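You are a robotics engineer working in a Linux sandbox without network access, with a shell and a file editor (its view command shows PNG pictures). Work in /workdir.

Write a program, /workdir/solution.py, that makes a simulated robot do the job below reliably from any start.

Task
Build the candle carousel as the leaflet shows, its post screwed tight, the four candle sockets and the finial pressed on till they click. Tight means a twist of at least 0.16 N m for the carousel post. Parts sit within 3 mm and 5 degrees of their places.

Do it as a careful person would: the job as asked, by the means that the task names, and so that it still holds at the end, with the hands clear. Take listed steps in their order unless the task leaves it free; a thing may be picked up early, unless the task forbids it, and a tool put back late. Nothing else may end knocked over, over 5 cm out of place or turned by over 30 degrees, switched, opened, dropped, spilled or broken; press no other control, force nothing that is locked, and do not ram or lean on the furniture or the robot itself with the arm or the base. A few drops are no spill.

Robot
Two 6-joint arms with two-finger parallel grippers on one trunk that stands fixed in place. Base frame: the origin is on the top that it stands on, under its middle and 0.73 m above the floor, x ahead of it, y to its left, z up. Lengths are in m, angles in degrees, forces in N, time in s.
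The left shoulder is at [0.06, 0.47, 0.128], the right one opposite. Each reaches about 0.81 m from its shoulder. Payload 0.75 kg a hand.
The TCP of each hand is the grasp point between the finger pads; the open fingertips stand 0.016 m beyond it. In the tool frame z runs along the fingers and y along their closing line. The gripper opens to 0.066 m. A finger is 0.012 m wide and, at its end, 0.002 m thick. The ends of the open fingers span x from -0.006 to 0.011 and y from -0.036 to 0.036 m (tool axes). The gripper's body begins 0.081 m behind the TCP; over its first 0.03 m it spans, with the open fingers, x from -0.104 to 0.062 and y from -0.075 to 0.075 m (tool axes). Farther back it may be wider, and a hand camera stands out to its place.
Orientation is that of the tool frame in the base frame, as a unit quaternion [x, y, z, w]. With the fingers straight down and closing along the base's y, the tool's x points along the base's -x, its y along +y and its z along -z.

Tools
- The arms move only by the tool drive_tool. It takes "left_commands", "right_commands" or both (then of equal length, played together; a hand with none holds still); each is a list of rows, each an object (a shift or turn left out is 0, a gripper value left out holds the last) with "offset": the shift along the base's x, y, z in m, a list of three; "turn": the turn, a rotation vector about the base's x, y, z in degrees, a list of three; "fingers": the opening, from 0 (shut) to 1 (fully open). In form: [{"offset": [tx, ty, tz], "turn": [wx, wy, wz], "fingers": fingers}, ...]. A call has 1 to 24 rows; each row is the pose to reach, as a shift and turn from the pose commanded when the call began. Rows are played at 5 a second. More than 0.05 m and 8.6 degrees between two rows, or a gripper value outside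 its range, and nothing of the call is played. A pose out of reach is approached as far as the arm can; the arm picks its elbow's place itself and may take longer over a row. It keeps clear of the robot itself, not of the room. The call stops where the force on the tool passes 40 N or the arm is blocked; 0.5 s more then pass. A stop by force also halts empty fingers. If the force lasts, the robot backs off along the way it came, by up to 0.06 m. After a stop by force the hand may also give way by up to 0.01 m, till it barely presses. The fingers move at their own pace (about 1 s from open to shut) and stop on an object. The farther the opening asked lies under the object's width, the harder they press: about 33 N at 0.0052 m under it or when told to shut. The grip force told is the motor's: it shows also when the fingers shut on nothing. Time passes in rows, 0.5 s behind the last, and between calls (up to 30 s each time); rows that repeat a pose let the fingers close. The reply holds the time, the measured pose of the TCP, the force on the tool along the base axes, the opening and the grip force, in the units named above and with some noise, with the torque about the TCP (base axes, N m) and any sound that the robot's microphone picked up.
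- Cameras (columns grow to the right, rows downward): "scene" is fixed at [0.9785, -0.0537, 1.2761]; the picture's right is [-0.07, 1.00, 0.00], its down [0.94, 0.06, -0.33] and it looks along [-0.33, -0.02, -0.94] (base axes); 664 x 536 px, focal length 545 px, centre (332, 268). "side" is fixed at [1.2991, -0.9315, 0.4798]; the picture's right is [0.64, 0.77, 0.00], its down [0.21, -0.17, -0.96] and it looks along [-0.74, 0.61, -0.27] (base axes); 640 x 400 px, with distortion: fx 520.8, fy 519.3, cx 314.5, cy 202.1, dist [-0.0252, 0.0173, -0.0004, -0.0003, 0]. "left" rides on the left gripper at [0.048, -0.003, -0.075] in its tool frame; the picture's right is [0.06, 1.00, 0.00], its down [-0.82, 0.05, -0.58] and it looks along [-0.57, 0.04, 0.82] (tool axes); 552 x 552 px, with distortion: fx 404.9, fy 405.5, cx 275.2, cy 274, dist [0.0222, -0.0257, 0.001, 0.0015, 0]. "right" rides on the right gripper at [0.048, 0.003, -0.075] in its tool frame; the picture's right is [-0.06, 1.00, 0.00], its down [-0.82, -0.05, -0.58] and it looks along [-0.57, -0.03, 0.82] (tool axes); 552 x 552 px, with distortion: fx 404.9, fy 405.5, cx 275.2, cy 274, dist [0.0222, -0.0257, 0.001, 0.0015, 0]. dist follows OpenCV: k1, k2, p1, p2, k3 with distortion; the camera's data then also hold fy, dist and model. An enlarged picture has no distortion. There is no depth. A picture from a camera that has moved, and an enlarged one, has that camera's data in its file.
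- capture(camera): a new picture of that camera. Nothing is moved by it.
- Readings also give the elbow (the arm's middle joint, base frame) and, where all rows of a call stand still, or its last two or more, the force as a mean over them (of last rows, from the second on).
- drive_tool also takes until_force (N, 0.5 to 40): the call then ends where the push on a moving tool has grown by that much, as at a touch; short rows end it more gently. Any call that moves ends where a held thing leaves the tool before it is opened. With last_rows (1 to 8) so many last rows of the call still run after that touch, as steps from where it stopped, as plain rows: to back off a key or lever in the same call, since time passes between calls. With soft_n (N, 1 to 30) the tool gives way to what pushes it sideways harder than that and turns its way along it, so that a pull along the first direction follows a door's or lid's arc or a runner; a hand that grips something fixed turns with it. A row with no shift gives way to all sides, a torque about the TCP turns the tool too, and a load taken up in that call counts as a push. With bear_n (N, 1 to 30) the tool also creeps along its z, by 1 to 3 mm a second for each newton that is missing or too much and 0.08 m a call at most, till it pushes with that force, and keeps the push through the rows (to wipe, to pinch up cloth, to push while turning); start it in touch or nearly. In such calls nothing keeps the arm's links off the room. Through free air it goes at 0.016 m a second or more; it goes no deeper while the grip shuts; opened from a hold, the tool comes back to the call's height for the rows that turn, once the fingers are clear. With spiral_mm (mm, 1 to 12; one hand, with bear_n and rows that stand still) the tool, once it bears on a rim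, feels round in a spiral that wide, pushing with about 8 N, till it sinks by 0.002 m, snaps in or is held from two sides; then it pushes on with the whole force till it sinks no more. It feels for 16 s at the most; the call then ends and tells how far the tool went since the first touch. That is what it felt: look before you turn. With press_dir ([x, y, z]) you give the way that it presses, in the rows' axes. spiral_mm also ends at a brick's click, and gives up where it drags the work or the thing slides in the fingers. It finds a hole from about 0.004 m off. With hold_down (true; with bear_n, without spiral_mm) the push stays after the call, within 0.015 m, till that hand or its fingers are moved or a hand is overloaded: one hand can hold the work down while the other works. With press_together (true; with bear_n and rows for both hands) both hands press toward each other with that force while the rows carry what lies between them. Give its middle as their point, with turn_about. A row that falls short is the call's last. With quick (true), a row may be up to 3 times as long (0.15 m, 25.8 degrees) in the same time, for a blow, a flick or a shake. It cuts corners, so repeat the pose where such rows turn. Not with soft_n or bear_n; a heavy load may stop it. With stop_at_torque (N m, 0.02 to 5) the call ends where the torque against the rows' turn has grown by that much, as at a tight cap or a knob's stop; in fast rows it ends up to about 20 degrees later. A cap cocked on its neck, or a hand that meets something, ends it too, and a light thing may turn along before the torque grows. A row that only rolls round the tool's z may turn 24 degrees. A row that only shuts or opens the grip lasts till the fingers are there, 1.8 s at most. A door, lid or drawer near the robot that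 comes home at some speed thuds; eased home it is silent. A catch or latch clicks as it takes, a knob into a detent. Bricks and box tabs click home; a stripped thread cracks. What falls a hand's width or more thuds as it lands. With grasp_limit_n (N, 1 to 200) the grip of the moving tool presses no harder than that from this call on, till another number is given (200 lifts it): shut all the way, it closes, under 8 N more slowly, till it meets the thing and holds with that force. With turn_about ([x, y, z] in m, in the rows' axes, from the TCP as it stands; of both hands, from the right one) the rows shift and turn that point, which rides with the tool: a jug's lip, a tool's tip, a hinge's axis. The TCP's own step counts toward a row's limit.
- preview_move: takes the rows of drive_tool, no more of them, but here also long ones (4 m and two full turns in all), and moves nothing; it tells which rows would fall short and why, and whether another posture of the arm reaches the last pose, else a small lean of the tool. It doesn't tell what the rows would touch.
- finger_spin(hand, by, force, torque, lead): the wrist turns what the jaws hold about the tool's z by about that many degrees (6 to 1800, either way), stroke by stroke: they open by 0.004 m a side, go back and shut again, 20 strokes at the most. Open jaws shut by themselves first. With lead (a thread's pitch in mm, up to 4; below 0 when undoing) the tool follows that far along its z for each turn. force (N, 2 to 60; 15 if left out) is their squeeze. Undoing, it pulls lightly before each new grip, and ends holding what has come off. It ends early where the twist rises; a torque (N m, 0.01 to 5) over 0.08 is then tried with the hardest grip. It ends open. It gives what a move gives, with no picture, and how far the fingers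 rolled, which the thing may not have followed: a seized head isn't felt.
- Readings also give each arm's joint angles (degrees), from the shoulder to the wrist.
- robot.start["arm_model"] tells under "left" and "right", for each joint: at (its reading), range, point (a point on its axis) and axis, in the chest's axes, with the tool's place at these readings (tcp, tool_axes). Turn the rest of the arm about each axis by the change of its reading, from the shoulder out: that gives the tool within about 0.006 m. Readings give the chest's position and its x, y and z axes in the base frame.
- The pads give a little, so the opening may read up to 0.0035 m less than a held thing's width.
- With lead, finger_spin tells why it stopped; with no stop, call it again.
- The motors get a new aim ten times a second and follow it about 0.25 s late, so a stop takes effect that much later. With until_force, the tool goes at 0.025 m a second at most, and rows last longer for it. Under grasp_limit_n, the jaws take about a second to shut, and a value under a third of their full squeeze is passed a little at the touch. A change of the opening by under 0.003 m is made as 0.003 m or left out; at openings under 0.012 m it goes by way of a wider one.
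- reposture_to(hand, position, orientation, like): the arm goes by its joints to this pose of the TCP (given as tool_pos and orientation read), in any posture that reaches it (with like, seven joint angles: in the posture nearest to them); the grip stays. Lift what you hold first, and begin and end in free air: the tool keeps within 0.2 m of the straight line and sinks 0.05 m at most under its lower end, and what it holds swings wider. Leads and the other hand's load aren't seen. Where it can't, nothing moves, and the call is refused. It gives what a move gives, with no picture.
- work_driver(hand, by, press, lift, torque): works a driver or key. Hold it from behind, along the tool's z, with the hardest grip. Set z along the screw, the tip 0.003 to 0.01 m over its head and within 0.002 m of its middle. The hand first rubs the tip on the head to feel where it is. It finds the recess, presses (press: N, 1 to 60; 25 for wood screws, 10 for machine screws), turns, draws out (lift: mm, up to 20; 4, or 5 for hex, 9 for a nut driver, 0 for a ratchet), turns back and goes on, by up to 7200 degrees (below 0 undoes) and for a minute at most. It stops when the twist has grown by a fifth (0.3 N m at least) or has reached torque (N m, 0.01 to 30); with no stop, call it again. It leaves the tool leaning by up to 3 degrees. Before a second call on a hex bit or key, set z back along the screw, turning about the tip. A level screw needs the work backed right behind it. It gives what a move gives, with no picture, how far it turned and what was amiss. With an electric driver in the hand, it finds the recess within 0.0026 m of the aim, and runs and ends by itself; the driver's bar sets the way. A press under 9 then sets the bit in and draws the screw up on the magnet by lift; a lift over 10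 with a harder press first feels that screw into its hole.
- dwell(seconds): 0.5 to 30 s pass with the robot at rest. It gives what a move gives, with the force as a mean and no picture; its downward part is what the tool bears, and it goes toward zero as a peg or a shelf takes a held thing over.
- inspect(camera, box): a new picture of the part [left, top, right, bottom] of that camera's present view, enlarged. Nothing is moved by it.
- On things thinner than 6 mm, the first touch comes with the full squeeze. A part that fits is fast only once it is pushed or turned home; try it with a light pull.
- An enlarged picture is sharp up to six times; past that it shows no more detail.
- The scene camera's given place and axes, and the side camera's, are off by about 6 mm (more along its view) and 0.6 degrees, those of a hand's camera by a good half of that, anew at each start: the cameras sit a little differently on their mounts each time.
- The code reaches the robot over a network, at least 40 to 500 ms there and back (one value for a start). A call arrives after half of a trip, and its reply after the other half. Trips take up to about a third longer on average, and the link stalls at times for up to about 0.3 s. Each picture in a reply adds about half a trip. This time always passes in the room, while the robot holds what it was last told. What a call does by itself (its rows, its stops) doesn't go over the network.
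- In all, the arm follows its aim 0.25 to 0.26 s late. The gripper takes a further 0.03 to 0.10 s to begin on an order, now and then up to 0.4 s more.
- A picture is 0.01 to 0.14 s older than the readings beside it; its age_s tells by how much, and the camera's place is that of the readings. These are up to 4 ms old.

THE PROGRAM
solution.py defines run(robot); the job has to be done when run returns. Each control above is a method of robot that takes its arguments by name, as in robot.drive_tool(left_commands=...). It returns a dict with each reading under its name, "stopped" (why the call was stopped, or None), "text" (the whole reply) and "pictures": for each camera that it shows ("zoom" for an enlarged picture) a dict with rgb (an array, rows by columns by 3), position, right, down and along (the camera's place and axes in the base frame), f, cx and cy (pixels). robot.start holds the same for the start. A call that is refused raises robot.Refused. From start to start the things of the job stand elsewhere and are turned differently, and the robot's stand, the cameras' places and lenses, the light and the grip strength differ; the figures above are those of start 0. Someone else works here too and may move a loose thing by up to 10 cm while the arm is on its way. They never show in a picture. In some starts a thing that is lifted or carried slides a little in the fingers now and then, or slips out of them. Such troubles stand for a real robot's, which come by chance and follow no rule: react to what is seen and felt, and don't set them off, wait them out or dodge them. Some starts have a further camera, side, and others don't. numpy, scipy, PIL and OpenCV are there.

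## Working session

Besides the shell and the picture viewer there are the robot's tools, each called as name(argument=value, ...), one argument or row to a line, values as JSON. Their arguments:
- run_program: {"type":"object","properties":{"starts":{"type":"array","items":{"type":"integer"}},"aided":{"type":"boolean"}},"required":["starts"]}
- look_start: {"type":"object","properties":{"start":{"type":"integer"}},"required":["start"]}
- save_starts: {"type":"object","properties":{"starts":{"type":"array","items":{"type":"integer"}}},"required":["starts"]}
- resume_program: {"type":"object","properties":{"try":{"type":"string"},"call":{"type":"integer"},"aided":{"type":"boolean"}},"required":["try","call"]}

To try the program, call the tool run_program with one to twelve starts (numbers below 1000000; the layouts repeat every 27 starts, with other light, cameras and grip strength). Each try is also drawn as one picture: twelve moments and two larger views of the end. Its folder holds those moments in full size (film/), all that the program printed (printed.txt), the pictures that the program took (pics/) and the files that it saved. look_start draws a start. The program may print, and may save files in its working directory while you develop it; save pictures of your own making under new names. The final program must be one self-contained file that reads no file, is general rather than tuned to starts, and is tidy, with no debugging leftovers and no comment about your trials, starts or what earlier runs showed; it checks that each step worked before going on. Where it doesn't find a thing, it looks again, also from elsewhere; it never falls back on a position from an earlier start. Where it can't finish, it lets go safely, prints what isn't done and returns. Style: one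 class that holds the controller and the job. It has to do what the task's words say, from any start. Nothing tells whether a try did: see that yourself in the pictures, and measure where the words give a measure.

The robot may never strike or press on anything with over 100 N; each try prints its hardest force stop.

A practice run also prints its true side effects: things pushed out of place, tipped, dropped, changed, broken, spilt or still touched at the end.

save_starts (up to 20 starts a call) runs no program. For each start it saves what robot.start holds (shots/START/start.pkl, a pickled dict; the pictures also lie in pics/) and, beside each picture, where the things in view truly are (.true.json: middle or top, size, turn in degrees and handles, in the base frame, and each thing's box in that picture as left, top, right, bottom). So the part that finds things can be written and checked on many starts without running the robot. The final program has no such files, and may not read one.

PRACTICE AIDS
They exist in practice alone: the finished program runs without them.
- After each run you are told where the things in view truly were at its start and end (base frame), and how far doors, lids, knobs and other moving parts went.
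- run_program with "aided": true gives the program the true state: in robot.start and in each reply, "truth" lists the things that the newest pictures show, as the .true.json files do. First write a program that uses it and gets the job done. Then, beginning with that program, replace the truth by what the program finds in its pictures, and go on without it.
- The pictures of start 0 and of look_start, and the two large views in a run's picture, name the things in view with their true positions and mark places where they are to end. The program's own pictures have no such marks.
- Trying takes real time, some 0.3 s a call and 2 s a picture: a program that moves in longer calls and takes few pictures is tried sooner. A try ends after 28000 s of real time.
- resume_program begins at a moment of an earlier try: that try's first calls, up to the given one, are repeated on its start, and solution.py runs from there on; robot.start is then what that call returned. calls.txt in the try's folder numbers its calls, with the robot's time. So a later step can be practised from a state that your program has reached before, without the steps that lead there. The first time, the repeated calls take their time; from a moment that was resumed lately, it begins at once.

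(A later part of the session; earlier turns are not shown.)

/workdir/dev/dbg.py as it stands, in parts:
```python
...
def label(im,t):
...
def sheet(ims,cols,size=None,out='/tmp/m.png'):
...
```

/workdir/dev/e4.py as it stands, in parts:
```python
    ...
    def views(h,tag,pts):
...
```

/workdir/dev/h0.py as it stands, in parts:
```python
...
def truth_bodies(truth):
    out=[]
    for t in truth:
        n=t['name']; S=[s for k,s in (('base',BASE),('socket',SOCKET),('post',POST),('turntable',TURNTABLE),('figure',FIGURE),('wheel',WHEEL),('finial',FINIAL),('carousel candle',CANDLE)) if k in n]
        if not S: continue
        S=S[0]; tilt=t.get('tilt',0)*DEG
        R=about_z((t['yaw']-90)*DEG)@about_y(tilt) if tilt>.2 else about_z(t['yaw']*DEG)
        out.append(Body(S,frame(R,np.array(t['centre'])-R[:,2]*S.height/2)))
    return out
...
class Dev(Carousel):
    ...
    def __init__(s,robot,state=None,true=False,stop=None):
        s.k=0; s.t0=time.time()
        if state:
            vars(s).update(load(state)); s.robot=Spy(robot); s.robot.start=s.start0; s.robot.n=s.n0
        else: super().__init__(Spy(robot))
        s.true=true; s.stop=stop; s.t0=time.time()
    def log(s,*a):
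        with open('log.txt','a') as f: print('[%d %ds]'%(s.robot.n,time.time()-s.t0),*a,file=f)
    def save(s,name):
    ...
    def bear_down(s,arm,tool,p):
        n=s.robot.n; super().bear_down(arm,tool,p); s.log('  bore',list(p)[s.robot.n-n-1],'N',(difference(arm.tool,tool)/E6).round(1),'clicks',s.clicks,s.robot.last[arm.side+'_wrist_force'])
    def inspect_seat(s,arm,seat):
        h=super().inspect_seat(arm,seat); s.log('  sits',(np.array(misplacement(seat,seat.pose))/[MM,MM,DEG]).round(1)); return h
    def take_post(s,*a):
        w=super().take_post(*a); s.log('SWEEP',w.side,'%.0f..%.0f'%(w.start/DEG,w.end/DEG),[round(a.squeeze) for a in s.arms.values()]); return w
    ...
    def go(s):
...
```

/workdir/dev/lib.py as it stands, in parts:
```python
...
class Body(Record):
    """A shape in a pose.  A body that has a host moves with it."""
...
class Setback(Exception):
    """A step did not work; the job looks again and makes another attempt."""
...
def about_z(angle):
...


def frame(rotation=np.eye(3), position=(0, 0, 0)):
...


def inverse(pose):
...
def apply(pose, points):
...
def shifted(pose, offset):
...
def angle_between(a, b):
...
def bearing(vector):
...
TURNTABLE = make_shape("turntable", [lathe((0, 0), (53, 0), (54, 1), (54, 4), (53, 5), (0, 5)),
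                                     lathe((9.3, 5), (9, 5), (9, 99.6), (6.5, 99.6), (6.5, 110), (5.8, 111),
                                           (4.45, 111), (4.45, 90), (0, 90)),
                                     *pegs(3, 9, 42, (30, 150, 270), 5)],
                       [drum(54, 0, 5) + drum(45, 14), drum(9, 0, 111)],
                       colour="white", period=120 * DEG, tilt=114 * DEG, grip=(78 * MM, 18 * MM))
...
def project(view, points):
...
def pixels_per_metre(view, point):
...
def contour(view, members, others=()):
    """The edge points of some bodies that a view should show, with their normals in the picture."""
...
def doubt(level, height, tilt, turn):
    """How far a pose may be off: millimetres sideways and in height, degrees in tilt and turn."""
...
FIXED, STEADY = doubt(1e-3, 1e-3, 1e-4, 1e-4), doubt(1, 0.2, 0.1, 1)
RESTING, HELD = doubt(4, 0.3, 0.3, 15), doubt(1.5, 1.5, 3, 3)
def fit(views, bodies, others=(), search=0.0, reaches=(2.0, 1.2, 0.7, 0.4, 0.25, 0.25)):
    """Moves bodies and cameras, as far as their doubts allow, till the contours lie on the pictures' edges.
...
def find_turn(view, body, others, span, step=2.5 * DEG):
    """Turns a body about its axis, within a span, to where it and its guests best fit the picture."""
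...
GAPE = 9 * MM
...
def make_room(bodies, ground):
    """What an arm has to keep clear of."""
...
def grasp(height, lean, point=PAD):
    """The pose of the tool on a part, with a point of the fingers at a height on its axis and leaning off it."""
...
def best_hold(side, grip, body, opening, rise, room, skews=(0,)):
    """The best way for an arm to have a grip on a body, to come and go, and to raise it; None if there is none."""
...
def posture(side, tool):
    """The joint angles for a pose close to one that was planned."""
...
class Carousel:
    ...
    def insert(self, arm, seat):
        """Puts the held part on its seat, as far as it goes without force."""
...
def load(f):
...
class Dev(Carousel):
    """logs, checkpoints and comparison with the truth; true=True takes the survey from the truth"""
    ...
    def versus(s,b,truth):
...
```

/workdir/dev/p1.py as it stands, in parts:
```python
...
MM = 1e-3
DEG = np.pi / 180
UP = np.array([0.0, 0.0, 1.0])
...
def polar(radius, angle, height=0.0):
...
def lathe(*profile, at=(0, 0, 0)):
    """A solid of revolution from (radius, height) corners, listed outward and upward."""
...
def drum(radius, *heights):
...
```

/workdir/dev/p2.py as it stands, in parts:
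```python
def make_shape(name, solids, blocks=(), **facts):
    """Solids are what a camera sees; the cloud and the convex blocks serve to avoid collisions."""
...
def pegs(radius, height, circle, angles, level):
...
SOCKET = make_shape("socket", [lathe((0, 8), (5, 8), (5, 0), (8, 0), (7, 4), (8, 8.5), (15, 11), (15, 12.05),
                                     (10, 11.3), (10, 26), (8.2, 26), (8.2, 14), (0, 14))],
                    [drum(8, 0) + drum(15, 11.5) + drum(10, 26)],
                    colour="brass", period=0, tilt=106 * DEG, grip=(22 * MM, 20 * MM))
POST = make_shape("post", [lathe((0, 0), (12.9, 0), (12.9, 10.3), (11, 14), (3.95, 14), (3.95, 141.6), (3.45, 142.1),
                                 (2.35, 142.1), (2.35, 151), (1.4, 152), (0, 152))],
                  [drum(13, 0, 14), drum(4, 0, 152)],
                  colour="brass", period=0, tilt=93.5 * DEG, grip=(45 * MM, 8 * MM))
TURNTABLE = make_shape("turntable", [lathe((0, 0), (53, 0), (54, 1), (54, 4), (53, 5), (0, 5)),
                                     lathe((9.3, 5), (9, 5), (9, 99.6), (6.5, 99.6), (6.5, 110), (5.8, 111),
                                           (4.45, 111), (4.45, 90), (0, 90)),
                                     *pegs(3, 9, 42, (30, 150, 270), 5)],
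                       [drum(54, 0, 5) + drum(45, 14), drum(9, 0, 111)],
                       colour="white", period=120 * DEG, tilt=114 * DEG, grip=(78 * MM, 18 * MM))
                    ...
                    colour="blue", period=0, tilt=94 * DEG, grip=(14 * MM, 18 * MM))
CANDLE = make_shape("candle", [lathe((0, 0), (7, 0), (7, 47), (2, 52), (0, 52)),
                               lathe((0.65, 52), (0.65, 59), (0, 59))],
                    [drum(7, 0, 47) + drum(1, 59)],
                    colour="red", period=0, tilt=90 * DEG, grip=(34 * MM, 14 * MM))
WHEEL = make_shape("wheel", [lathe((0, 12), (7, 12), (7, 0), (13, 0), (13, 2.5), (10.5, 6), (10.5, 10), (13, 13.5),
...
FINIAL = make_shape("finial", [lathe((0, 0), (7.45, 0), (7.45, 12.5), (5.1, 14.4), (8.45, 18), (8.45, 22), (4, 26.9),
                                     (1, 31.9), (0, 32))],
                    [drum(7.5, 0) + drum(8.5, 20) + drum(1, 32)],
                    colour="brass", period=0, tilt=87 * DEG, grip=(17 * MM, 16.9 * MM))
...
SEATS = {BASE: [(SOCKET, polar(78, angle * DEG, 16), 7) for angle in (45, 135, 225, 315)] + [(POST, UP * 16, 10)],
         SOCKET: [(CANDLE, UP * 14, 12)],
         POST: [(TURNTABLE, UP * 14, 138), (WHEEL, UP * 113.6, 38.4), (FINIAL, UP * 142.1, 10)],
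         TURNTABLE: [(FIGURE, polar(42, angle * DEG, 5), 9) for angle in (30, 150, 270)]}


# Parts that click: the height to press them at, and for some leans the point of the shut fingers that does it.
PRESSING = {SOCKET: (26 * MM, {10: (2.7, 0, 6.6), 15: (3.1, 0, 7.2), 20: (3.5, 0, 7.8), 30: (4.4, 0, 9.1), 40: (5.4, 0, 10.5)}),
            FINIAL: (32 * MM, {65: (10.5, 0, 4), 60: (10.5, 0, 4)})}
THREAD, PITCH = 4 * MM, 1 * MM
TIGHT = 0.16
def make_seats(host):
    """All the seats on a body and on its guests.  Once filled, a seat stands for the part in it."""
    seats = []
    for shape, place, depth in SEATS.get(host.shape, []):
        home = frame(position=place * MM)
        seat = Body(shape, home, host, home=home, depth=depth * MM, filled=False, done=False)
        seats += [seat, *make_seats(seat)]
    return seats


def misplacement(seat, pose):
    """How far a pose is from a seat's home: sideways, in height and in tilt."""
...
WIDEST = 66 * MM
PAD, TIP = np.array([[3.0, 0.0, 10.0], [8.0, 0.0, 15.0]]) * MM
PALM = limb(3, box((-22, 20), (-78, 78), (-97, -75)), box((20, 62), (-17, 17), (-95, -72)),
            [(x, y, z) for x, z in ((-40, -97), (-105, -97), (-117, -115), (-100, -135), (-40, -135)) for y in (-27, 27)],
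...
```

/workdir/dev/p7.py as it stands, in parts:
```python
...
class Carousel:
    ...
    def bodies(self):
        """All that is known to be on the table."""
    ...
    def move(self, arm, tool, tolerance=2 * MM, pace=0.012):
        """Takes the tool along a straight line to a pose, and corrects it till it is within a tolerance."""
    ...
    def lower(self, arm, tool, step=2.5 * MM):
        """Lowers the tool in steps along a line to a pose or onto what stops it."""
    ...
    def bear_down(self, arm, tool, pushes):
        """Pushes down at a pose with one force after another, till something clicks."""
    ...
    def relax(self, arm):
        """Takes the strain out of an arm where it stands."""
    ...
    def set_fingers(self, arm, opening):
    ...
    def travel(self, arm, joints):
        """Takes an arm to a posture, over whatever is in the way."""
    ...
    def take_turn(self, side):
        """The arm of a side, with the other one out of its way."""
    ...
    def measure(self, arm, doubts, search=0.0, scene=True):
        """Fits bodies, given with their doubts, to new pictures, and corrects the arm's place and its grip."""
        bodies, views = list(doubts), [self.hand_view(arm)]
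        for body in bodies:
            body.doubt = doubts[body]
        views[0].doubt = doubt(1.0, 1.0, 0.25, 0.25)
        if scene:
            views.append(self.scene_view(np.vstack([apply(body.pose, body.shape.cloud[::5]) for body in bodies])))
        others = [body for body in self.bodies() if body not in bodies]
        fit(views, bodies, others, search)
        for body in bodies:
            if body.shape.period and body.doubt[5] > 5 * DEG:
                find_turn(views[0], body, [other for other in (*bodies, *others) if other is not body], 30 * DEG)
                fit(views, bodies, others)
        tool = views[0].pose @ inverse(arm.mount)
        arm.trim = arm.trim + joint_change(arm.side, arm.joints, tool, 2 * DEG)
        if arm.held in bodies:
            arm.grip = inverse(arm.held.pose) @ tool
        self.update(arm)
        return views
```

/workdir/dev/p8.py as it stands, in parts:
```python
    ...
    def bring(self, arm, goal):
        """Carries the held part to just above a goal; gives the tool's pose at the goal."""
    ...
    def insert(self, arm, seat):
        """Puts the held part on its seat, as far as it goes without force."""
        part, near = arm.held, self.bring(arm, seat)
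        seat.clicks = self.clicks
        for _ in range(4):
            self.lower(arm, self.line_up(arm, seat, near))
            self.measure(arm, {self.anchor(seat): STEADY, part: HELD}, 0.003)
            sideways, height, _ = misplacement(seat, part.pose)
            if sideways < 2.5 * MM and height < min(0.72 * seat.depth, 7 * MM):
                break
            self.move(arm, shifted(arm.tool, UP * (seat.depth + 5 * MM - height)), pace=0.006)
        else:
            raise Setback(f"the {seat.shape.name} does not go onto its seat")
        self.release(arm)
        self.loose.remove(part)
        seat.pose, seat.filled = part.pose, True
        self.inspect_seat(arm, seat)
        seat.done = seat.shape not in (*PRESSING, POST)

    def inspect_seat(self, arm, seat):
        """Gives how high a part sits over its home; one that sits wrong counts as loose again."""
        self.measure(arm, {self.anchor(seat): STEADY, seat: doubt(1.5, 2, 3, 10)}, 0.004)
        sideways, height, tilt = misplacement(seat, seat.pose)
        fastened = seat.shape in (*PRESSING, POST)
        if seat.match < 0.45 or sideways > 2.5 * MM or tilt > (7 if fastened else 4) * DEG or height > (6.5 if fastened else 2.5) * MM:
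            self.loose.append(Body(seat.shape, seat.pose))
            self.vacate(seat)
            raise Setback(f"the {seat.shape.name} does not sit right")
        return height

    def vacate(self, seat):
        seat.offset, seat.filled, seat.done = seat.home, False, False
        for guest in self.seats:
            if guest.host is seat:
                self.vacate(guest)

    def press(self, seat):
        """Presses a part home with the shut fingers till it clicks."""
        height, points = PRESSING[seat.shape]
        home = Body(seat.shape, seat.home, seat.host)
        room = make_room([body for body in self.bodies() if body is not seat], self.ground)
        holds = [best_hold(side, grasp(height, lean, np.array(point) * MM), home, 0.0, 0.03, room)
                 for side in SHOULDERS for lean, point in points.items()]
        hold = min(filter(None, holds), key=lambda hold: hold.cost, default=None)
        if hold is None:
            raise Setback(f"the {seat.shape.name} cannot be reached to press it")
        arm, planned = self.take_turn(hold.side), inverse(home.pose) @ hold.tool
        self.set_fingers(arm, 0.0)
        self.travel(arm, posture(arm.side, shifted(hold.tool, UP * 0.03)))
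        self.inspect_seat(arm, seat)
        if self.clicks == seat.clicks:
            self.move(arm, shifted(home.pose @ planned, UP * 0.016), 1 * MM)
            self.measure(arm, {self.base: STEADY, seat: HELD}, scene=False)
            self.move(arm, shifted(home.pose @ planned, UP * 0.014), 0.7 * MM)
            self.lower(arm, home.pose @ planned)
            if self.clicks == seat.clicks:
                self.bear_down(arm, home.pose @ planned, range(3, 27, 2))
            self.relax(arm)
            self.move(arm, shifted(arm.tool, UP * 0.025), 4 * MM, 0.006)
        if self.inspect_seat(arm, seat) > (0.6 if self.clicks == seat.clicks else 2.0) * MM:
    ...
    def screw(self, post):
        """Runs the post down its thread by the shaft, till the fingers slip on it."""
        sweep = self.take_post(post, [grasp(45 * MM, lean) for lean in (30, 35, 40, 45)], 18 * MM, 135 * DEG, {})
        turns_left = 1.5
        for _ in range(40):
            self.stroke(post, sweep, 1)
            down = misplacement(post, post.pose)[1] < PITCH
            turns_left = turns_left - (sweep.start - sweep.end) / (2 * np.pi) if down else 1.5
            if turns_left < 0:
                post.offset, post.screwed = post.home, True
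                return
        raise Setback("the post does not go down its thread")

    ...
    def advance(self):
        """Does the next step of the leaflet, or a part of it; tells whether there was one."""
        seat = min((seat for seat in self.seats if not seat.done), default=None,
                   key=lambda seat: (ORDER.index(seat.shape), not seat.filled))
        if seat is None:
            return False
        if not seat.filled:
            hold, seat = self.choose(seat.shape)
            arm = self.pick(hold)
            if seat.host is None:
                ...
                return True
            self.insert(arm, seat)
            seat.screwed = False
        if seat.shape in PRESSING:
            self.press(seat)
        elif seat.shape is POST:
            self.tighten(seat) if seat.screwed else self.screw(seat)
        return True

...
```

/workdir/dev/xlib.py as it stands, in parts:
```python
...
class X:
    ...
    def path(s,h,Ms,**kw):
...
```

```bash
cd /workdir; sed -n 1,75p runs/028_start2/log.txt | cut -c1-210
```

```text
[3 6s] SURVEY c3 done 0
[49 100s] SURVEY c49 done 0
[50 106s] CHOOSE socket right lean10 c0.0 [ 389. -329.   10.]  -> seat [ 501. -122.   16.] 
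[53 113s]   m1 tool 1.1mm 0.1d | sock 4.5mm 0.6d m0.94 vs(3.8 1.7 1.0 t1/0)
[55 115s]   m2 tool 0.2mm 0.0d | sock 0.2mm 0.1d m0.92 vs(3.8 1.6 0.9 t1/0)
[59 121s]   grip [-0.3 -0.  -1.   0.  -0.1 -0. ] w19.6 G29  vs(3.7 2.3 0.8 t1/0)
[61 128s]   grip [-0.1 -0.   0.1  0.  -0.  -0. ] w19.6 G29  vs(3.4 1.6 1.1 t1/0)
[64 132s]   m3 tool 0.7mm 0.2d | base 0.0mm 0.0d m0.86 vs(4.4 1.6 0.0 t0/0 y0) | sock 0.7mm 0.2d m0.82 vs(3.9 0.7 0.5 t0/0)
[71 142s]   m4 tool 0.3mm 0.2d | base 0.0mm 0.0d m0.87 vs(4.4 1.6 0.0 t0/0 y0) | sock 0.3mm 0.2d m0.84 vs(3.2 1.0 -0.0 t0/0)
[76 152s]   lowered 5 calls [ 0.1  0.3  5.   0.1 -0.1  0.1]
[78 154s]   m5 tool 0.2mm 0.2d | base 0.0mm 0.0d m0.87 vs(4.5 0.6 0.0 t0/0 y0) | sock 0.6mm 1.6d m0.83 vs(3.1 1.0 0.1 t1/0)
[82 161s]   m6 tool 0.4mm 0.2d | base 0.2mm 0.1d m0.87 vs(4.4 1.5 0.0 t0/0 y0) | sock 0.4mm 0.1d m0.82 vs(4.0 0.9 0.3 t1/0)
[87 170s]   m7 tool 0.3mm 0.1d | base 0.0mm 0.0d m0.87 vs(4.4 1.5 -0.0 t0/0 y0) | sock 0.3mm 0.2d m0.81 vs(3.9 1.1 -0.5 t0/0)
[96 189s]   lowered 9 calls [ 0.7  0.1  3.5  0.2 -0.2 -0.1]
[98 191s]   m8 tool 0.3mm 0.1d | base 0.2mm 0.1d m0.87 vs(4.6 1.5 -0.0 t0/0 y0) | sock 0.4mm 0.6d m0.81 vs(3.4 0.8 -0.7 t0/0)
[103 198s]   m9 tool 0.8mm 0.2d | base 0.0mm 0.0d m0.87 vs(4.6 1.5 -0.0 t0/0 y0) | sock 0.4mm 0.2d m0.89 vs(3.2 0.9 -0.6 t0/0)
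[103 198s]   sits [0.1 3.5 0.4]
[107 202s]   m10 tool 0.4mm 0.1d | base 0.0mm 0.0d m0.88 vs(4.6 1.5 -0.1 t0/0 y0) | sock 0.3mm 0.5d m0.89 vs(3.3 1.2 -0.3 t1/0)
[107 202s]   sits [0.2 3.8 0.7]
[110 206s]   m11 tool 0.4mm 0.1d | base 0.1mm 0.0d m0.89 vs(4.6 1.5 -0.0 t0/0 y0) | sock 0.1mm 0.1d m0.85 vs(3.4 1.1 -0.4 t1/0)
[121 221s]   lowered 6 calls [ 0.   0.   4.7  0.2 -0.2 -0.1]
[127 231s]   !! None snap
[127 231s]   bore 13 N [-0.3 -0.5  1.5  0.1 -0.1 -0. ] clicks 1 [-1.3, -2.2, 12.3]
[131 235s]   m12 tool 0.4mm 0.1d | base 0.2mm 0.1d m0.88 vs(4.7 1.6 -0.0 t0/0 y-1) | sock 3.4mm 2.2d m0.92 vs(4.2 0.9 0.2 t1/0)
[131 235s]   sits [0.1 0.3 1.5]
[133 240s] SURVEY c133 done 1
[134 244s] CHOOSE socket right lean10 c0.0 [ 563. -334.   10.]  -> seat [402. -74.  16.] 
[137 251s]   m13 tool 1.4mm 0.1d | sock 3.8mm 0.7d m0.91 vs(3.2 1.4 1.3 t1/0)
[139 253s]   m14 tool 0.3mm 0.0d | sock 0.3mm 0.0d m0.86 vs(3.0 1.6 1.4 t1/0)
[145 261s]   grip [ 0.  -0.1  0.6  0.3  0.1 -0.1] w19.6 G29  vs(3.9 0.7 1.8 t1/0)
[147 266s]   grip [-0.1 -0.   0.1  0.   0.  -0. ] w19.6 G29  vs(3.3 2.0 -0.5 t0/0)
[150 270s]   m15 tool 0.7mm 0.3d | base 0.1mm 0.1d m0.87 vs(4.7 1.6 0.1 t0/0 y-1) | sock 0.7mm 0.3d m0.85 vs(3.8 1.6 0.4 t0/0)
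[154 275s]   m16 tool 0.3mm 0.2d | base 0.1mm 0.0d m0.86 vs(4.7 1.6 0.1 t0/0 y-1) | sock 0.2mm 0.2d m0.87 vs(4.1 1.7 -0.3 t0/0)
[159 285s]   lowered 5 calls [ 0.3  1.4  4.2  0.4 -0.2 -0.2]
[161 287s]   m17 tool 0.1mm 0.1d | base 0.6mm 0.2d m0.88 vs(4.2 0.8 0.2 t0/0 y-0) | sock 1.4mm 3.8d m0.83 vs(4.0 1.2 -0.6 t3/0)
[166 293s]   m18 tool 1.3mm 0.1d | base 0.1mm 0.0d m0.87 vs(4.2 0.8 0.2 t0/0 y-0) | sock 0.3mm 0.2d m0.89 vs(4.1 1.1 -0.6 t3/0)
[166 293s]   sits [0.2 4.3 3.5]
[170 297s]   m19 tool 0.3mm 0.4d | base 0.0mm 0.0d m0.86 vs(4.2 0.9 0.2 t0/0 y-0) | sock 0.1mm 0.3d m0.90 vs(4.1 1.2 -0.7 t4/0)
[170 297s]   sits [0.2 4.2 3.7]
[172 299s]   m20 tool 0.5mm 0.1d | base 0.1mm 0.0d m0.80 vs(4.2 0.9 0.2 t0/0 y-0) | sock 0.2mm 0.2d m0.81 vs(4.2 1.3 -0.6 t3/0)
[183 312s]   lowered 5 calls [-0.3  0.4  5.5  0.3 -0.1 -0.1]
[188 320s]   !! None snap
[188 320s]   bore 11 N [-0.4 -0.6  1.3  0.   0.  -0.3] clicks 2 [1.2, 0.6, 11.5]
[192 325s]   m21 tool 0.4mm 0.1d | base 2.7mm 0.4d m0.87 vs(4.5 1.5 0.3 t0/0 y-1) | sock 4.6mm 7.3d m0.88 vs(4.0 1.7 -0.4 t4/0)
[192 325s]   sits [0.4 0.5 4.1]
[194 329s] SURVEY c194 done 2
[195 332s] CHOOSE socket right lean25 c0.1 [ 657. -295.   10.]  -> seat [448.  26.  16.] 
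[198 339s]   m22 tool 1.4mm 0.2d | sock 4.2mm 0.8d m0.83 vs(3.8 0.6 1.2 t1/0)
[200 341s]   m23 tool 0.4mm 0.0d | sock 0.4mm 0.4d m0.79 vs(3.6 0.6 1.5 t0/0)
[204 347s]   grip [-0.3 -0.1 -0.1  0.   0.2 -0. ] w19.6 G29  vs(3.9 0.6 1.3 t0/0)
[206 352s]   grip [-0.  0. -0. -0. -0.  0.] w19.6 G29  vs(3.8 1.1 -1.2 t0/0)
[209 356s]   m24 tool 1.7mm 0.2d | base 0.1mm 0.0d m0.83 vs(4.5 1.5 0.3 t0/0 y-1) | sock 1.7mm 0.0d m0.86 vs(4.8 1.1 0.1 t0/0)
[215 364s]   m25 tool 0.3mm 0.0d | base 0.1mm 0.0d m0.81 vs(4.5 1.5 0.3 t0/0 y-1) | sock 0.3mm 0.0d m0.82 vs(4.9 1.3 0.7 t0/0)
[220 374s]   lowered 5 calls [ 0.5  0.4  5.1  0.3 -0.1 -0.2]
[222 375s]   m26 tool 0.3mm 0.1d | base 0.6mm 0.1d m0.81 vs(4.6 1.1 0.4 t0/0 y-1) | sock 0.5mm 0.8d m0.86 vs(5.0 1.0 0.6 t0/0)
[228 386s]   m27 tool 3.5mm 0.6d | base 0.5mm 0.5d m0.73 vs(3.6 0.5 -2.3 t1/0 y-1) | sock 3.6mm 0.5d m0.78 vs(4.0 1.1 -2.3 t1/0)
[236 400s]   m28 tool 2.6mm 0.6d | base 1.1mm 0.5d m0.82 vs(4.4 1.2 0.5 t0/0 y-0) | sock 2.7mm 0.4d m0.86 vs(3.8 1.8 -0.5 t1/0)
[243 412s]   m29 tool 0.9mm 0.1d | base 0.1mm 0.1d m0.80 vs(4.4 1.2 0.5 t0/0 y-0) | sock 0.9mm 0.2d m0.86 vs(4.8 1.2 0.4 t0/0)
[250 427s]   lowered 6 calls [ 0.7  0.   4.6  0.2 -0.1 -0.1]
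[252 429s]   m30 tool 0.4mm 0.0d | base 0.1mm 0.1d m0.80 vs(4.5 1.2 0.5 t0/0 y-0) | sock 0.8mm 1.5d m0.88 vs(4.8 1.5 0.6 t1/0)
[257 435s]   m31 tool 0.8mm 0.3d | base 0.1mm 0.1d m0.88 vs(4.5 1.2 0.4 t0/0 y-0) | sock 0.5mm 0.2d m0.87 vs(4.7 1.4 0.5 t1/0)
[257 435s]   sits [0.1 5.  1.3]
[264 447s]   m32 tool 0.3mm 0.3d | base 0.0mm 0.0d m0.80 vs(4.4 1.2 0.4 t0/0 y-0) | sock 0.2mm 0.2d m0.89 vs(4.7 1.4 0.3 t1/0)
[264 447s]   sits [0.2 4.8 1.2]
[266 449s]   m33 tool 0.8mm 0.1d | base 0.1mm 0.2d m0.77 vs(4.4 1.1 0.4 t0/0 y0) | sock 0.3mm 0.2d m0.85 vs(4.8 1.2 0.1 t1/0)
[274 460s]   lowered 6 calls [-0.2 -0.2  3.2 -0.1 -0.   0.1]
[283 476s]   !! None snap
[283 476s]   bore 19 N [-1.1  1.1  0.8  0.5  0.5  0. ] clicks 3 [-5.9, 6.0, 20.2]
[287 482s]   m34 tool 0.6mm 0.1d | base 0.8mm 0.6d m0.79 vs(4.2 1.0 0.4 t0/0 y-1) | sock 4.1mm 6.2d m0.93 vs(5.1 1.2 0.2 t6/0)
[287 482s]   sits [0.4 0.7 6.1]
[289 487s] SURVEY c289 done 3
[290 488s] CHOOSE socket right lean25 c0.2 [ 510. -342.   10.]  -> seat [549. -25.  16.] 
[293 493s]   m35 tool 1.3mm 0.1d | sock 4.1mm 0.7d m0.82 vs(3.7 0.9 1.1 t1/0)
[295 495s]   m36 tool 0.4mm 0.0d | sock 0.4mm 0.3d m0.81 vs(3.4 0.9 1.3 t0/0)
[301 503s]   grip [ 0.2  0.2  0.4 -0.4  0.2  0.2] w19.4 G29  vs(3.6 1.0 1.6 t1/0)
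```

```bash
cd /workdir/dev; cp p1.py p2.py p3.py p4.py p5.py p6.py p7.py p8.py h0.py old/ 2>/dev/null; python - <<'E'
import re
s=open('p2.py').read()
s=s.replace('''TURNTABLE = make_shape("turntable", [lathe((0, 0), (53, 0), (54, 1), (54, 4), (53, 5), (0, 5)),
                                     lathe((9.3, 5), (9, 5), (9, 99.6), (6.5, 99.6), (6.5, 110), (5.8, 111),
                                           (4.45, 111), (4.45, 90), (0, 90)),
                                     *pegs(3, 9, 42, (30, 150, 270), 5)],
                       [drum(54, 0, 5) + drum(45, 14), drum(9, 0, 111)],''','''TURNTABLE = make_shape("turntable", [lathe((0, 0), (12, 0), (12, 2), (53, 2), (54, 3), (54, 6), (53, 7), (0, 7)),
                                     lathe((9.3, 7), (9, 7), (9, 99.6), (6.5, 99.6), (6.5, 110), (5.8, 111),
                                           (4.45, 111), (4.45, 90), (0, 90)),
                                     *pegs(3, 9, 42, (30, 150, 270), 7)],
                       [drum(54, 2, 7) + drum(45, 16), drum(9, 0, 111)],''')
s=s.replace('''CANDLE = make_shape("candle", [lathe((0, 0), (7, 0), (7, 47), (2, 52), (0, 52)),
                               lathe((0.65, 52), (0.65, 59), (0, 59))],
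                    [drum(7, 0, 47) + drum(1, 59)],
                    colour="red", period=0, tilt=90 * DEG, grip=(34 * MM, 14 * MM))''','''CANDLE = make_shape("candle", [lathe((0, 0), (4, 0), (7, 5.8), (7, 52.8), (2, 57.8), (0, 57.8)),
                               lathe((0.65, 57.8), (0.65, 64.8), (0, 64.8))],
                    [drum(4, 0) + drum(7, 6, 53) + drum(1, 65)],
                    colour="red", period=0, tilt=90 * DEG, grip=(40 * MM, 14 * MM))''')
s=s.replace("(10, 11.3), (10, 26), (8.2, 26), (8.2, 14), (0, 14))","(10, 11.3), (10, 26), (8.2, 26), (8.2, 11.5), (0, 11.5))")
s=s.replace("SOCKET: [(CANDLE, UP * 14, 12)]","SOCKET: [(CANDLE, UP * 11.5, 14.5)]").replace("polar(42, angle * DEG, 5), 9)","polar(42, angle * DEG, 7), 9)")
open('p2.py','w').write(s)
h=open('h0.py').read()
h=h.replace("np.array(t['centre'])-R[:,2]*S.height/2)","np.array(t['centre'])-R[:,2]*(.0295 if S is CANDLE else S.height/2))")
open('h0.py','w').write(h)
E
./mk; sed -n 164,232p runs/028_start2/log.txt | cut -c1-200
```

```text
[687 1353s] SURVEY c687 done 5
[688 1355s] CHOOSE turntable left lean45 c0.8 [613. 270.  11.]  -> seat [474. -49.  31.] 
[691 1361s]   m79 tool 1.0mm 0.1d | turn 3.5mm 0.3d m0.82 vs(2.8 1.7 0.8 t0/0 y-0)
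[693 1363s]   m80 tool 0.3mm 0.0d | turn 0.3mm 0.1d m0.79 vs(2.9 1.6 0.5 t0/0 y-0)
[697 1369s]   grip [-1.7  1.   0.2 -0.4 -0.5 -0.4] w15.8 G29  vs(2.5 1.5 1.3 t1/0 y7)
[699 1377s]   grip [-0.3 -0.  -0.7  0.   0.9  0.1] w15.8 G29  vs(5.2 -0.3 1.0 t1/0 y7)
[702 1381s]   m81 tool 2.0mm 0.5d | base 1.0mm 0.3d m0.81 vs(4.2 0.9 0.6 t0/0 y-1) | turn 1.8mm 0.7d m0.65 vs(4.4 1.2 2.3 t1/0 y7)
[710 1394s]   m82 tool 0.9mm 0.2d | base 0.1mm 0.1d m0.82 vs(4.2 0.9 0.5 t0/0 y-1) | turn 0.8mm 0.5d m0.65 vs(5.4 1.5 3.7 t1/0 y6)
[764 1525s]   lowered 53 calls [ 1.1  1.8  3.1 -0.2 -0.2 -0. ]
[766 1528s]   m83 tool 2.5mm 0.7d | base 0.9mm 0.5d m0.81 vs(3.9 1.7 0.5 t0/0 y-0) | turn 2.4mm 1.1d m0.66 vs(4.9 1.0 1.7 t0/0 y6)
[771 1536s]   m84 tool 0.7mm 0.0d | base 0.2mm 0.0d m0.82 vs(3.8 1.7 0.4 t0/0 y-0) | turn 0.4mm 2.4d m0.65 vs(4.0 1.0 1.5 t0/0 y4)
[771 1536s]   sits [0.7 1.6 0.1]
[773 1542s] SURVEY c773 done 6
[774 1546s] CHOOSE figure right lean20 c0.0 [ 466. -357.   10.]  -> seat [432. -56.  37.] 
[777 1552s]   m85 tool 0.9mm 0.1d | figu 3.9mm 0.5d m0.86 vs(3.9 1.0 0.8 t1/0)
[779 1554s]   m86 tool 0.2mm 0.0d | figu 0.2mm 0.1d m0.85 vs(3.7 1.0 0.9 t0/0)
[784 1562s]   grip [-0.  -0.1 -0.1  0.1  0.  -0. ] w16.9 G29  vs(4.1 1.4 1.4 t0/0)
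[786 1568s]   grip [-0.1 -0.   0.3 -0.   0.1  0. ] w16.9 G29  vs(3.8 1.9 -1.5 t0/0)
[789 1572s]   m87 tool 1.5mm 0.5d | turn 0.0mm 0.3d m0.60 vs(3.9 1.0 1.5 t0/0 y-0) | figu 1.4mm 0.6d m0.86 vs(5.1 2.2 0.2 t1/0)
[793 1578s]   m88 tool 0.3mm 0.3d | turn 0.1mm 0.2d m0.62 vs(4.1 1.0 1.6 t0/0 y-0) | figu 0.2mm 0.3d m0.83 vs(6.0 2.5 0.3 t0/0)
[800 1596s]   lowered 7 calls [ 0.7 -0.1 -0.   0.1 -0.2 -0.1]
[802 1598s]   m89 tool 0.8mm 0.5d | turn 0.7mm 1.2d m0.64 vs(4.7 1.7 1.6 t0/0 y-1) | figu 0.9mm 1.4d m0.78 vs(5.6 2.5 0.8 t1/0)
[807 1606s]   m90 tool 1.5mm 0.3d | turn 0.1mm 0.1d m0.63 vs(4.8 0.8 1.6 t0/0 y-0) | figu 1.1mm 0.4d m0.79 vs(4.5 1.6 2.2 t1/0)
[807 1606s]   sits [0.5 2.2 1.1]
[809 1611s] SURVEY c809 done 7
[810 1614s] CHOOSE figure right lean20 c0.1 [ 407. -451.   10.]  -> seat [501. -78.  37.] 
[813 1619s]   m91 tool 1.1mm 0.1d | figu 3.9mm 0.4d m0.87 vs(3.7 1.3 0.9 t0/0)
[815 1622s]   m92 tool 0.2mm 0.0d | figu 0.2mm 0.1d m0.87 vs(3.6 1.2 1.1 t0/0)
[819 1629s]   grip [-0.4 -0.1 -0.5 -0.2 -0.2  0.1] w16.3 G29  vs(3.1 1.4 1.5 t0/0)
[821 1637s]   grip [-0.   0.   0.  -0.   0.1  0. ] w16.3 G29  vs(4.1 1.9 0.1 t0/0)
[824 1641s]   m93 tool 0.9mm 0.2d | turn 0.3mm 0.8d m0.54 vs(5.6 0.4 1.5 t1/0 y0) | figu 0.8mm 0.1d m0.69 vs(4.5 1.9 1.0 t0/0)
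[832 1655s]   m94 tool 0.3mm 0.3d | turn 0.1mm 0.5d m0.55 vs(5.9 0.2 1.6 t1/0 y1) | figu 0.5mm 0.4d m0.77 vs(4.2 1.7 1.0 t1/0)
[844 1681s]   lowered 6 calls [ 1.   0.8  1.4  0.3 -0.2 -0.1]
[846 1683s]   m95 tool 0.4mm 0.3d | turn 0.2mm 1.4d m0.56 vs(4.9 1.0 1.6 t1/0 y-0) | figu 0.4mm 1.3d m0.69 vs(4.5 2.0 0.8 t1/0)
[851 1692s]   m96 tool 0.6mm 0.8d | turn 0.1mm 0.4d m0.61 vs(5.7 0.1 1.6 t1/0 y0) | figu 1.6mm 0.2d m0.80 vs(4.2 0.7 1.1 t0/0)
[851 1692s]   sits [0.4 1.7 0.9]
[853 1697s] SURVEY c853 done 8
[854 1703s] CHOOSE figure right lean10 c0.3 [ 564. -395.   10.]  -> stop [337. -63.   0.] 
[857 1710s]   m97 tool 1.1mm 0.1d | figu 3.5mm 0.5d m0.84 vs(3.1 0.9 1.0 t0/0)
[859 1713s]   m98 tool 0.3mm 0.0d | figu 0.3mm 0.0d m0.86 vs(2.9 1.0 1.3 t0/0)
[864 1720s]   grip [-0.5 -0.1  0.2 -0.1  0.2  0. ] w16.5 G29  vs(3.0 1.0 1.4 t1/0)
[867 1730s]   grip [ 0.   0.  -0.1 -0.  -0.1  0. ] w16.5 G29  vs(4.1 2.5 -1.8 t0/0)
[873 1741s]   lowered 5 calls [ 0.5  0.1  0.3  0.1 -0.1  0.1]
[877 1747s]   m99 tool 0.1mm 0.0d | figu 0.2mm 0.7d m0.82 vs(4.4 1.4 -1.5 t1/0)
[879 1752s] SURVEY c879 done 8
[880 1754s] CHOOSE figure left lean25 c0.2 [333. -64.  -0.]  -> seat [485.  -7.  37.] 
[884 1762s]   m100 tool 0.7mm 0.1d | figu 5.6mm 0.6d m0.84 vs(5.6 -0.5 -0.5 t1/0)
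[886 1764s]   m101 tool 0.3mm 0.0d | figu 0.3mm 0.6d m0.81 vs(5.6 -1.0 -0.7 t1/0)
[890 1771s]   grip [ 0.3  1.1 -0.6 -0.1 -0.1  0. ] w16.7 G29  vs(5.6 -0.9 0.2 t1/0)
[892 1778s]   grip [ 0.1 -0.1 -0.3  0.1 -0.3 -0. ] w16.7 G28  vs(5.4 1.2 -0.9 t1/0)
[896 1784s]   m102 tool 0.6mm 0.3d | turn 0.1mm 0.3d m0.61 vs(5.8 0.3 1.7 t1/0 y0) | figu 1.2mm 0.7d m0.77 vs(4.4 0.8 0.7 t0/0)
[899 1788s]   m103 tool 0.2mm 0.3d | turn 0.1mm 0.1d m0.58 vs(5.8 0.4 1.8 t1/0 y0) | figu 0.1mm 0.3d m0.77 vs(4.5 1.2 1.0 t1/0)
[909 1807s]   lowered 4 calls [-0.1  0.1  0.2 -0.1 -0.1  0.1]
[911 1809s]   m104 tool 1.8mm 0.2d | turn 0.2mm 0.4d m0.59 vs(5.0 0.2 1.7 t1/0 y0) | figu 1.5mm 0.5d m0.76 vs(5.0 1.2 2.2 t0/0)
[916 1817s]   m105 tool 1.3mm 0.7d | turn 0.1mm 0.4d m0.54 vs(5.9 1.4 1.8 t1/0 y0) | figu 0.8mm 0.2d m0.80 vs(4.8 1.1 1.7 t0/0)
[916 1817s]   sits [0.1 1.4 0.6]
[918 1822s] SURVEY c918 done 9
[919 1827s] CHOOSE candle right lean10 c0.0 [ 606. -429.   10.]  -> seat [397. -67.  30.] 
[922 1833s]   m106 tool 1.4mm 0.1d | cand 8.0mm 1.0d m0.58 vs(8.3 0.6 1.2 t1/0)
[924 1835s]   m107 tool 1.9mm 0.0d | cand 1.9mm 0.4d m0.57 vs(7.1 0.6 2.9 t1/0)
[929 1842s]   grip [ 2.3  0.4 -3.8 -0.9  0.1  0.2] w12.5 G29  vs(4.3 1.2 7.4 t1/0)
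[931 1849s]   grip [ 1.8  0.2 -0.1 -0.2  2.5 -0. ] w12.5 G29  vs(3.1 1.8 5.9 t2/0)
[934 1852s]   m108 tool 0.6mm 0.5d | base 0.1mm 0.0d m0.84 vs(4.8 1.7 0.3 t0/0 y-0) | cand 0.4mm 0.6d m0.68 vs(3.5 1.2 6.4 t0/0)
[941 1868s]   m109 tool 0.3mm 0.2d | base 0.1mm 0.0d m0.78 vs(3.8 1.7 0.3 t0/0 y-0) | cand 0.9mm 0.5d m0.55 vs(2.7 1.3 6.1 t0/0)
[949 1894s]   lowered 6 calls [-0.2  0.6  3.1  0.2 -0.   0. ]
[951 1896s]   m110 tool 0.4mm 0.3d | base 0.1mm 0.0d m0.81 vs(3.9 0.7 0.2 t0/0 y-0) | cand 1.0mm 1.7d m0.92 vs(3.9 1.4 5.9 t1/0)
[956 1905s]   m111 tool 0.8mm 0.2d | base 0.0mm 0.0d m0.82 vs(3.9 0.7 0.2 t0/0 y-0) | cand 0.5mm 0.3d m0.76 vs(3.8 1.6 5.8 t2/0)
[956 1905s] SETBACK the candle does not sit right
[958 1910s] SURVEY c958 done 9
```

```bash
cd /workdir/dev; cat > /tmp/a.py <<'E'
import sys; sys.path.insert(0,'/workdir/dev')
from lib import *
from dbg import *
ims=[]
for k,Z,half in ((80,10,60),(84,10,60),(87,10,45),(84,100,25),(111,25,30),(110,25,30)):
    m=load('runs/028_start2/m%03d.pkl'%k); V=m['views']
    for v in V: v.image=v.image.astype(np.float32)
    b=[b for b in m['bodies'] if b.shape in(TURNTABLE,CANDLE)][0]; b.pose=shifted(b.pose,-UP*(.002 if b.shape is TURNTABLE else .0058)); b.doubt=doubt(2,2,2,8)
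    O=[o for o in m['bodies']+m['others'] if o is not b]
    for v in V: v.doubt=FIXED
    fit(V,[b],O,.003)
    if b.shape.period: find_turn(V[-1],b,O,30*DEG); fit(V,[b],O)
    print(k,b.match,Dev.versus(None,b,m['truth']))
    v=V[0]; N=500; P=apply(b.pose,UP*Z*MM); u=project(v,P); z=N/(2*half*MM*pixels_per_metre(v,P))
    A=np.array([[z,0,N/2-z*u[0]],[0,z,N/2-z*u[1]]]); im=cv2.warpAffine(np.clip(255*(v.image/255)**.9,0,255).astype(np.uint8),A,(N,N),flags=cv2.INTER_CUBIC)
    for p in contour(v,[b],O).pixels: cv2.circle(im,tuple(np.round((p*z+A[:,2])*16).astype(int)),10,(0,0,255),-1,cv2.LINE_AA,4)
    ims.append(label(im,str(k)))
sheet(ims,3)
E
python /tmp/a.py
```

```text
80 0.8834822102129091  vs(3.0 1.5 -0.6 t1/0 y-0)
84 0.7044303650695938  vs(4.0 1.0 -0.5 t0/0 y-0)
87 0.6054437803316532  vs(3.8 0.9 -0.4 t0/0 y-0)
84 0.7044303650695938  vs(4.0 1.0 -0.5 t0/0 y-0)
111 0.7410701874799336  vs(3.8 1.5 -0.0 t2/0)
110 0.9084408564888804  vs(3.9 1.3 0.0 t1/0)
```

View /tmp/m.png

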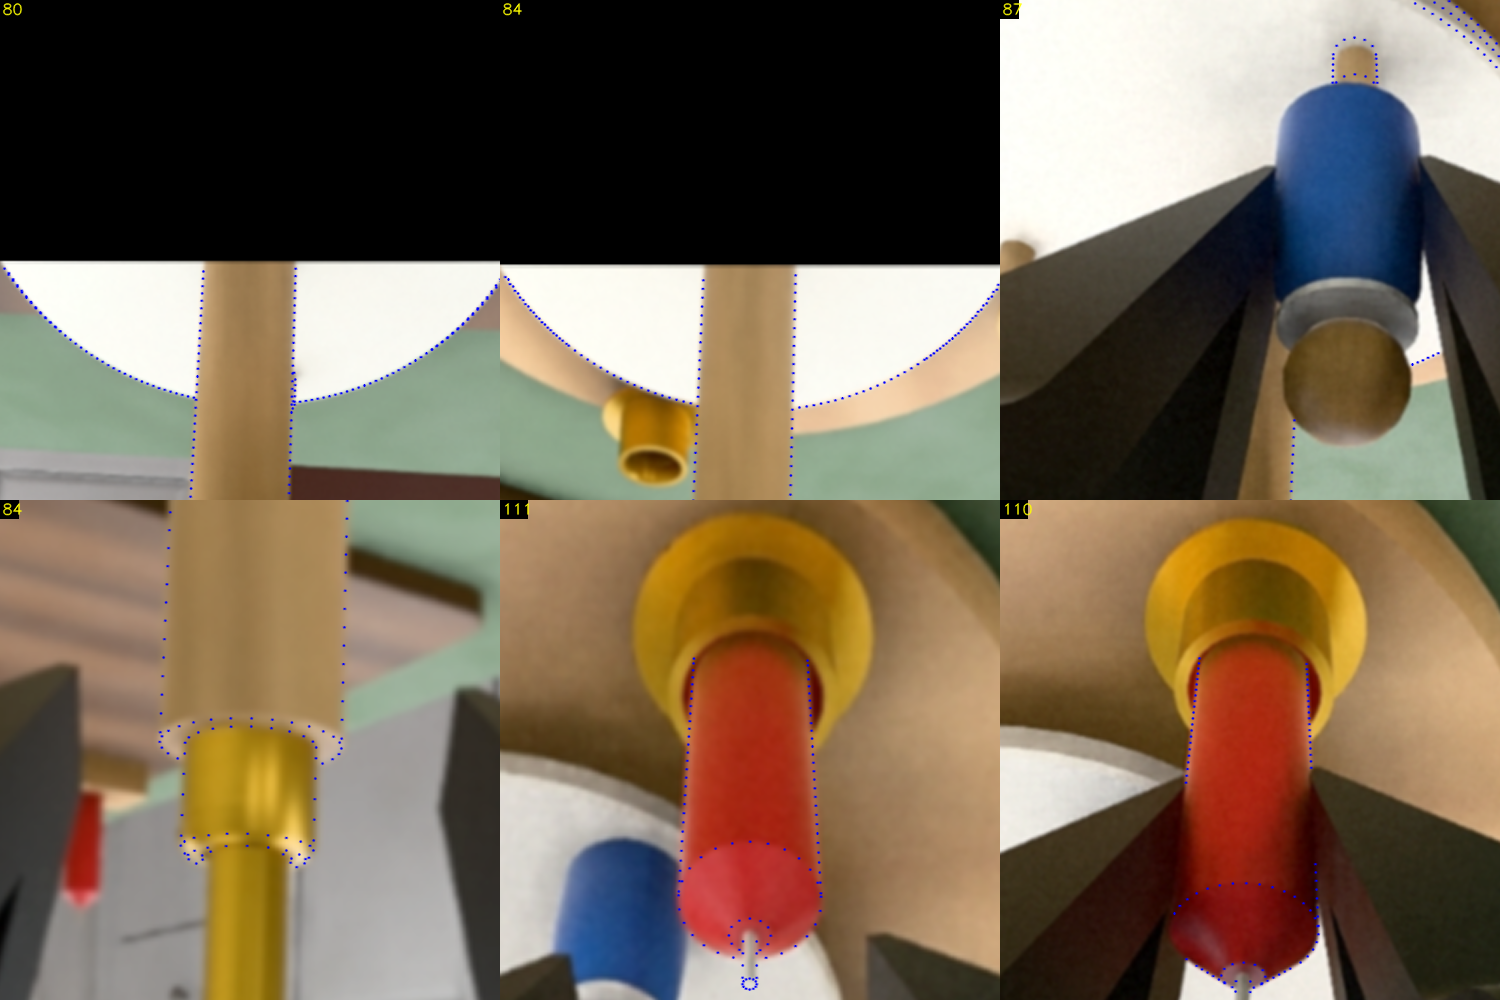

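```bash
cd /workdir/dev; python - <<'E'
s=open('p2.py').read()
a=s.index("# Parts that click:"); b=s.index("THREAD, PITCH")
s=s[:a]+'''PAD, TIP, END = np.array([[3.0, 0.0, 10.0], [8.0, 0.0, 15.0], [3.0, 0.0, 15.0]]) * MM
# Parts that click: the height and width of a shoulder to press on, and the point of the fingers that does it.
PRESSING = {SOCKET: (11.8 * MM, 21 * MM, TIP), FINIAL: (25.5 * MM, 10 * MM, END)}
'''+s[b:]
s=s.replace("PAD, TIP = np.array([[3.0, 0.0, 10.0], [8.0, 0.0, 15.0]]) * MM\n","")
s=s.replace("filled=False, done=False)","filled=False, fast=False, done=False)")
open('p2.py','w').write(s)
s=open('p7.py').read()
s=s.replace("find_turn(views[0], body,","find_turn(views[-1], body,")
open('p7.py','w').write(s)
s=open('p8.py').read()
s=s.replace("height < min(0.72 * seat.depth, 7 * MM)","height < min(0.83 * seat.depth, 8 * MM)")
s=s.replace('''        part, near = arm.held, self.bring(arm, seat)
        seat.clicks = self.clicks
''','''        part, near, clicks = arm.held, self.bring(arm, seat), self.clicks
''')
s=s.replace('''        seat.pose, seat.filled = part.pose, True
''','''        seat.pose, seat.filled = part.pose, True
        seat.fast, seat.presses = seat.shape in PRESSING and self.clicks > clicks, 0
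''')
a=s.index("    def inspect_seat"); b=s.index("    def take_post")
s=s[:a]+'''    def inspect_seat(self, arm, seat):
        """Measures a part on its seat.  One that sits wrong counts as loose again, unless it is fast."""
        anchor, expected, fastens = self.anchor(seat), seat.offset, seat.shape in (*PRESSING, POST)
        self.measure(arm, {anchor: STEADY, seat: doubt(1.5, 2, 3, 10)}, 0.004)
        sideways, height, tilt = misplacement(seat, seat.pose)
        if min(anchor.match, seat.match) < 0.45:
            seat.offset = expected
            if fastens:
                raise Setback(f"the {seat.shape.name} is not seen on its seat")
        elif seat.fast or sideways < 2.5 * MM and (height < 0.9 * seat.depth if fastens else height < 2.5 * MM and tilt < 4.5 * DEG):
            return
        self.loose.append(Body(seat.shape, seat.pose))
        self.vacate(seat)
        raise Setback(f"the {seat.shape.name} does not sit right")

    def vacate(self, seat):
        seat.offset, seat.filled, seat.fast, seat.done = seat.home, False, False, False
        for guest in self.seats:
            if guest.host is seat:
                self.vacate(guest)

    def press(self, seat):
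        """Presses a part home till it clicks and stands straight, with a fingertip on its shoulder at either side."""
        height, width, point = PRESSING[seat.shape]
        home = Body(seat.shape, seat.home, seat.host)
        room = make_room([body for body in self.bodies() if body is not seat], self.ground)
        holds = [best_hold(side, grasp(height, lean, point), home, width + GAPE, 0.035, room)
                 for side in SHOULDERS for lean in range(10, 55, 5)]
        hold = min(filter(None, holds), key=lambda hold: hold.cost, default=None)
        if hold is None:
            raise Setback(f"the {seat.shape.name} cannot be reached to press it")
        arm, planned, clicks = self.take_turn(hold.side), inverse(home.pose) @ hold.tool, self.clicks
        self.set_fingers(arm, width + GAPE)
        self.travel(arm, posture(arm.side, shifted(hold.tool, UP * 0.035)))
        self.inspect_seat(arm, seat)
        self.move(arm, shifted(home.pose @ planned, UP * 0.02), 1 * MM)
        self.measure(arm, {self.base: STEADY, seat: HELD}, scene=False)
        tool = home.pose @ planned
        self.move(arm, shifted(tool, UP * 0.01), 0.7 * MM)
        self.set_fingers(arm, width)
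        self.lower(arm, tool)
        if not seat.fast and self.clicks == clicks:
            self.bear_down(arm, tool, range(3, 31, 2))
        seat.fast, seat.presses = seat.fast or self.clicks > clicks, seat.presses + 1
        self.bear_down(arm, tool, (10, 10, 6))
        self.set_fingers(arm, width + GAPE)
        self.relax(arm)
        self.move(arm, shifted(tool, UP * 0.03), 4 * MM, 0.006)
        self.inspect_seat(arm, seat)
        _, height, tilt = misplacement(seat, seat.pose)
        seat.fast = height < (2 * MM if seat.fast else 0.5 * MM)
        if not seat.fast:
            raise Setback(f"the {seat.shape.name} has not clicked home")
        if tilt < 3 * DEG or seat.presses > 2:
            seat.offset, seat.done = seat.home, True

'''+s[b:]
s=s.replace("post.offset, post.screwed = post.home, True","post.offset, post.fast = post.home, True")
s=s.replace("            seat.screwed = False\n","").replace("if seat.screwed else","if seat.fast else")
s=s.replace('''        self.bear_down(arm, tool, (10, 10, 6))
        self.set_fingers(arm, width + GAPE)
        self.relax(arm)
''','''        self.bear_down(arm, tool, (10, 10, 6))
        self.relax(arm)
        self.set_fingers(arm, width + GAPE)
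''')
open('p8.py','w').write(s)
h=open('h0.py').read()
h=h.replace("s.robot.n=s.n0\n","""s.robot.n=s.n0
            for q,w in zip(s.seats,make_seats(s.base)):
                if q.offset is q.home or not q.filled: q.offset=w.home
                q.home,q.depth=w.home,w.depth; q.fast=getattr(q,'fast',q.done and q.shape in(SOCKET,POST))
""")
h=h.replace("""    def inspect_seat(s,arm,seat):
        h=super().inspect_seat(arm,seat); s.log('  sits',(np.array(misplacement(seat,seat.pose))/[MM,MM,DEG]).round(1)); return h""","""    def inspect_seat(s,arm,seat):
        super().inspect_seat(arm,seat); s.log('  sits',(np.array(misplacement(seat,seat.pose))/[MM,MM,DEG]).round(1))""")
h=h.replace("s.log('  bore',","s.log('  bore','lean%.0f'%(angle_between(tool[:3,2],-UP)/DEG),'w%.1f'%(arm.opening/MM),")
open('h0.py','w').write(h)
E
cat > e21.py <<'E'
def run(robot):
    Dev(robot,'/workdir/runs/028_start2/c918.pkl',true=True).go()
E
./mk e21.py; grep -n "^ *91[6-9]" runs/028_start2/calls.txt | cut -c1-200; sed -n 1,3p runs/028_start2/calls.txt | cut -c1-200; grep -n "SURVEY" runs/028_start8/log.txt | head -5; grep -n "SURVEY" runs/028_start0/log.txt | head -3; cat e19.py e17.py 2>/dev/null | head -5
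```

```text
916:916 1457.1 s inspect
917:917 1463.2 s drive_tool
918:918 1465.0 s drive_tool
919:919 1465.1 s capture
1 5.4 s drive_tool
2 6.7 s drive_tool
3 9.7 s drive_tool
1:[3 6s] SURVEY c3 done 0
2:[53 104s] SURVEY c53 done 0
23:[133 244s] SURVEY c133 done 1
43:[212 365s] SURVEY c212 done 2
63:[288 495s] SURVEY c288 done 3
1:[2 5s] SURVEY c2 done 0
2:[52 116s] SURVEY c52 done 0
22:[124 256s] SURVEY c124 done 1
def run(robot):
    c=Dev(robot); log=[]
    for arm in c.arms.values(): c.park(arm)
    print('G',[c.set_fingers(arm,0)[arm.side+'_grasp_force'] for arm in c.arms.values()])
    def keep(v): log.append((slim(v),c.robot.pic['truth']))
```

```bash
cd /workdir/dev; cat > e21.py <<'E'
def run(robot):
    c=Dev(robot,'/workdir/runs/028_start2/c918.pkl',true=True)
    for q in c.seats: q.offset=q.home@frame(about_z(bearing(q.offset[:3,0])))
    c.go()
E
./mk e21.py
```

```text
(no output)
```

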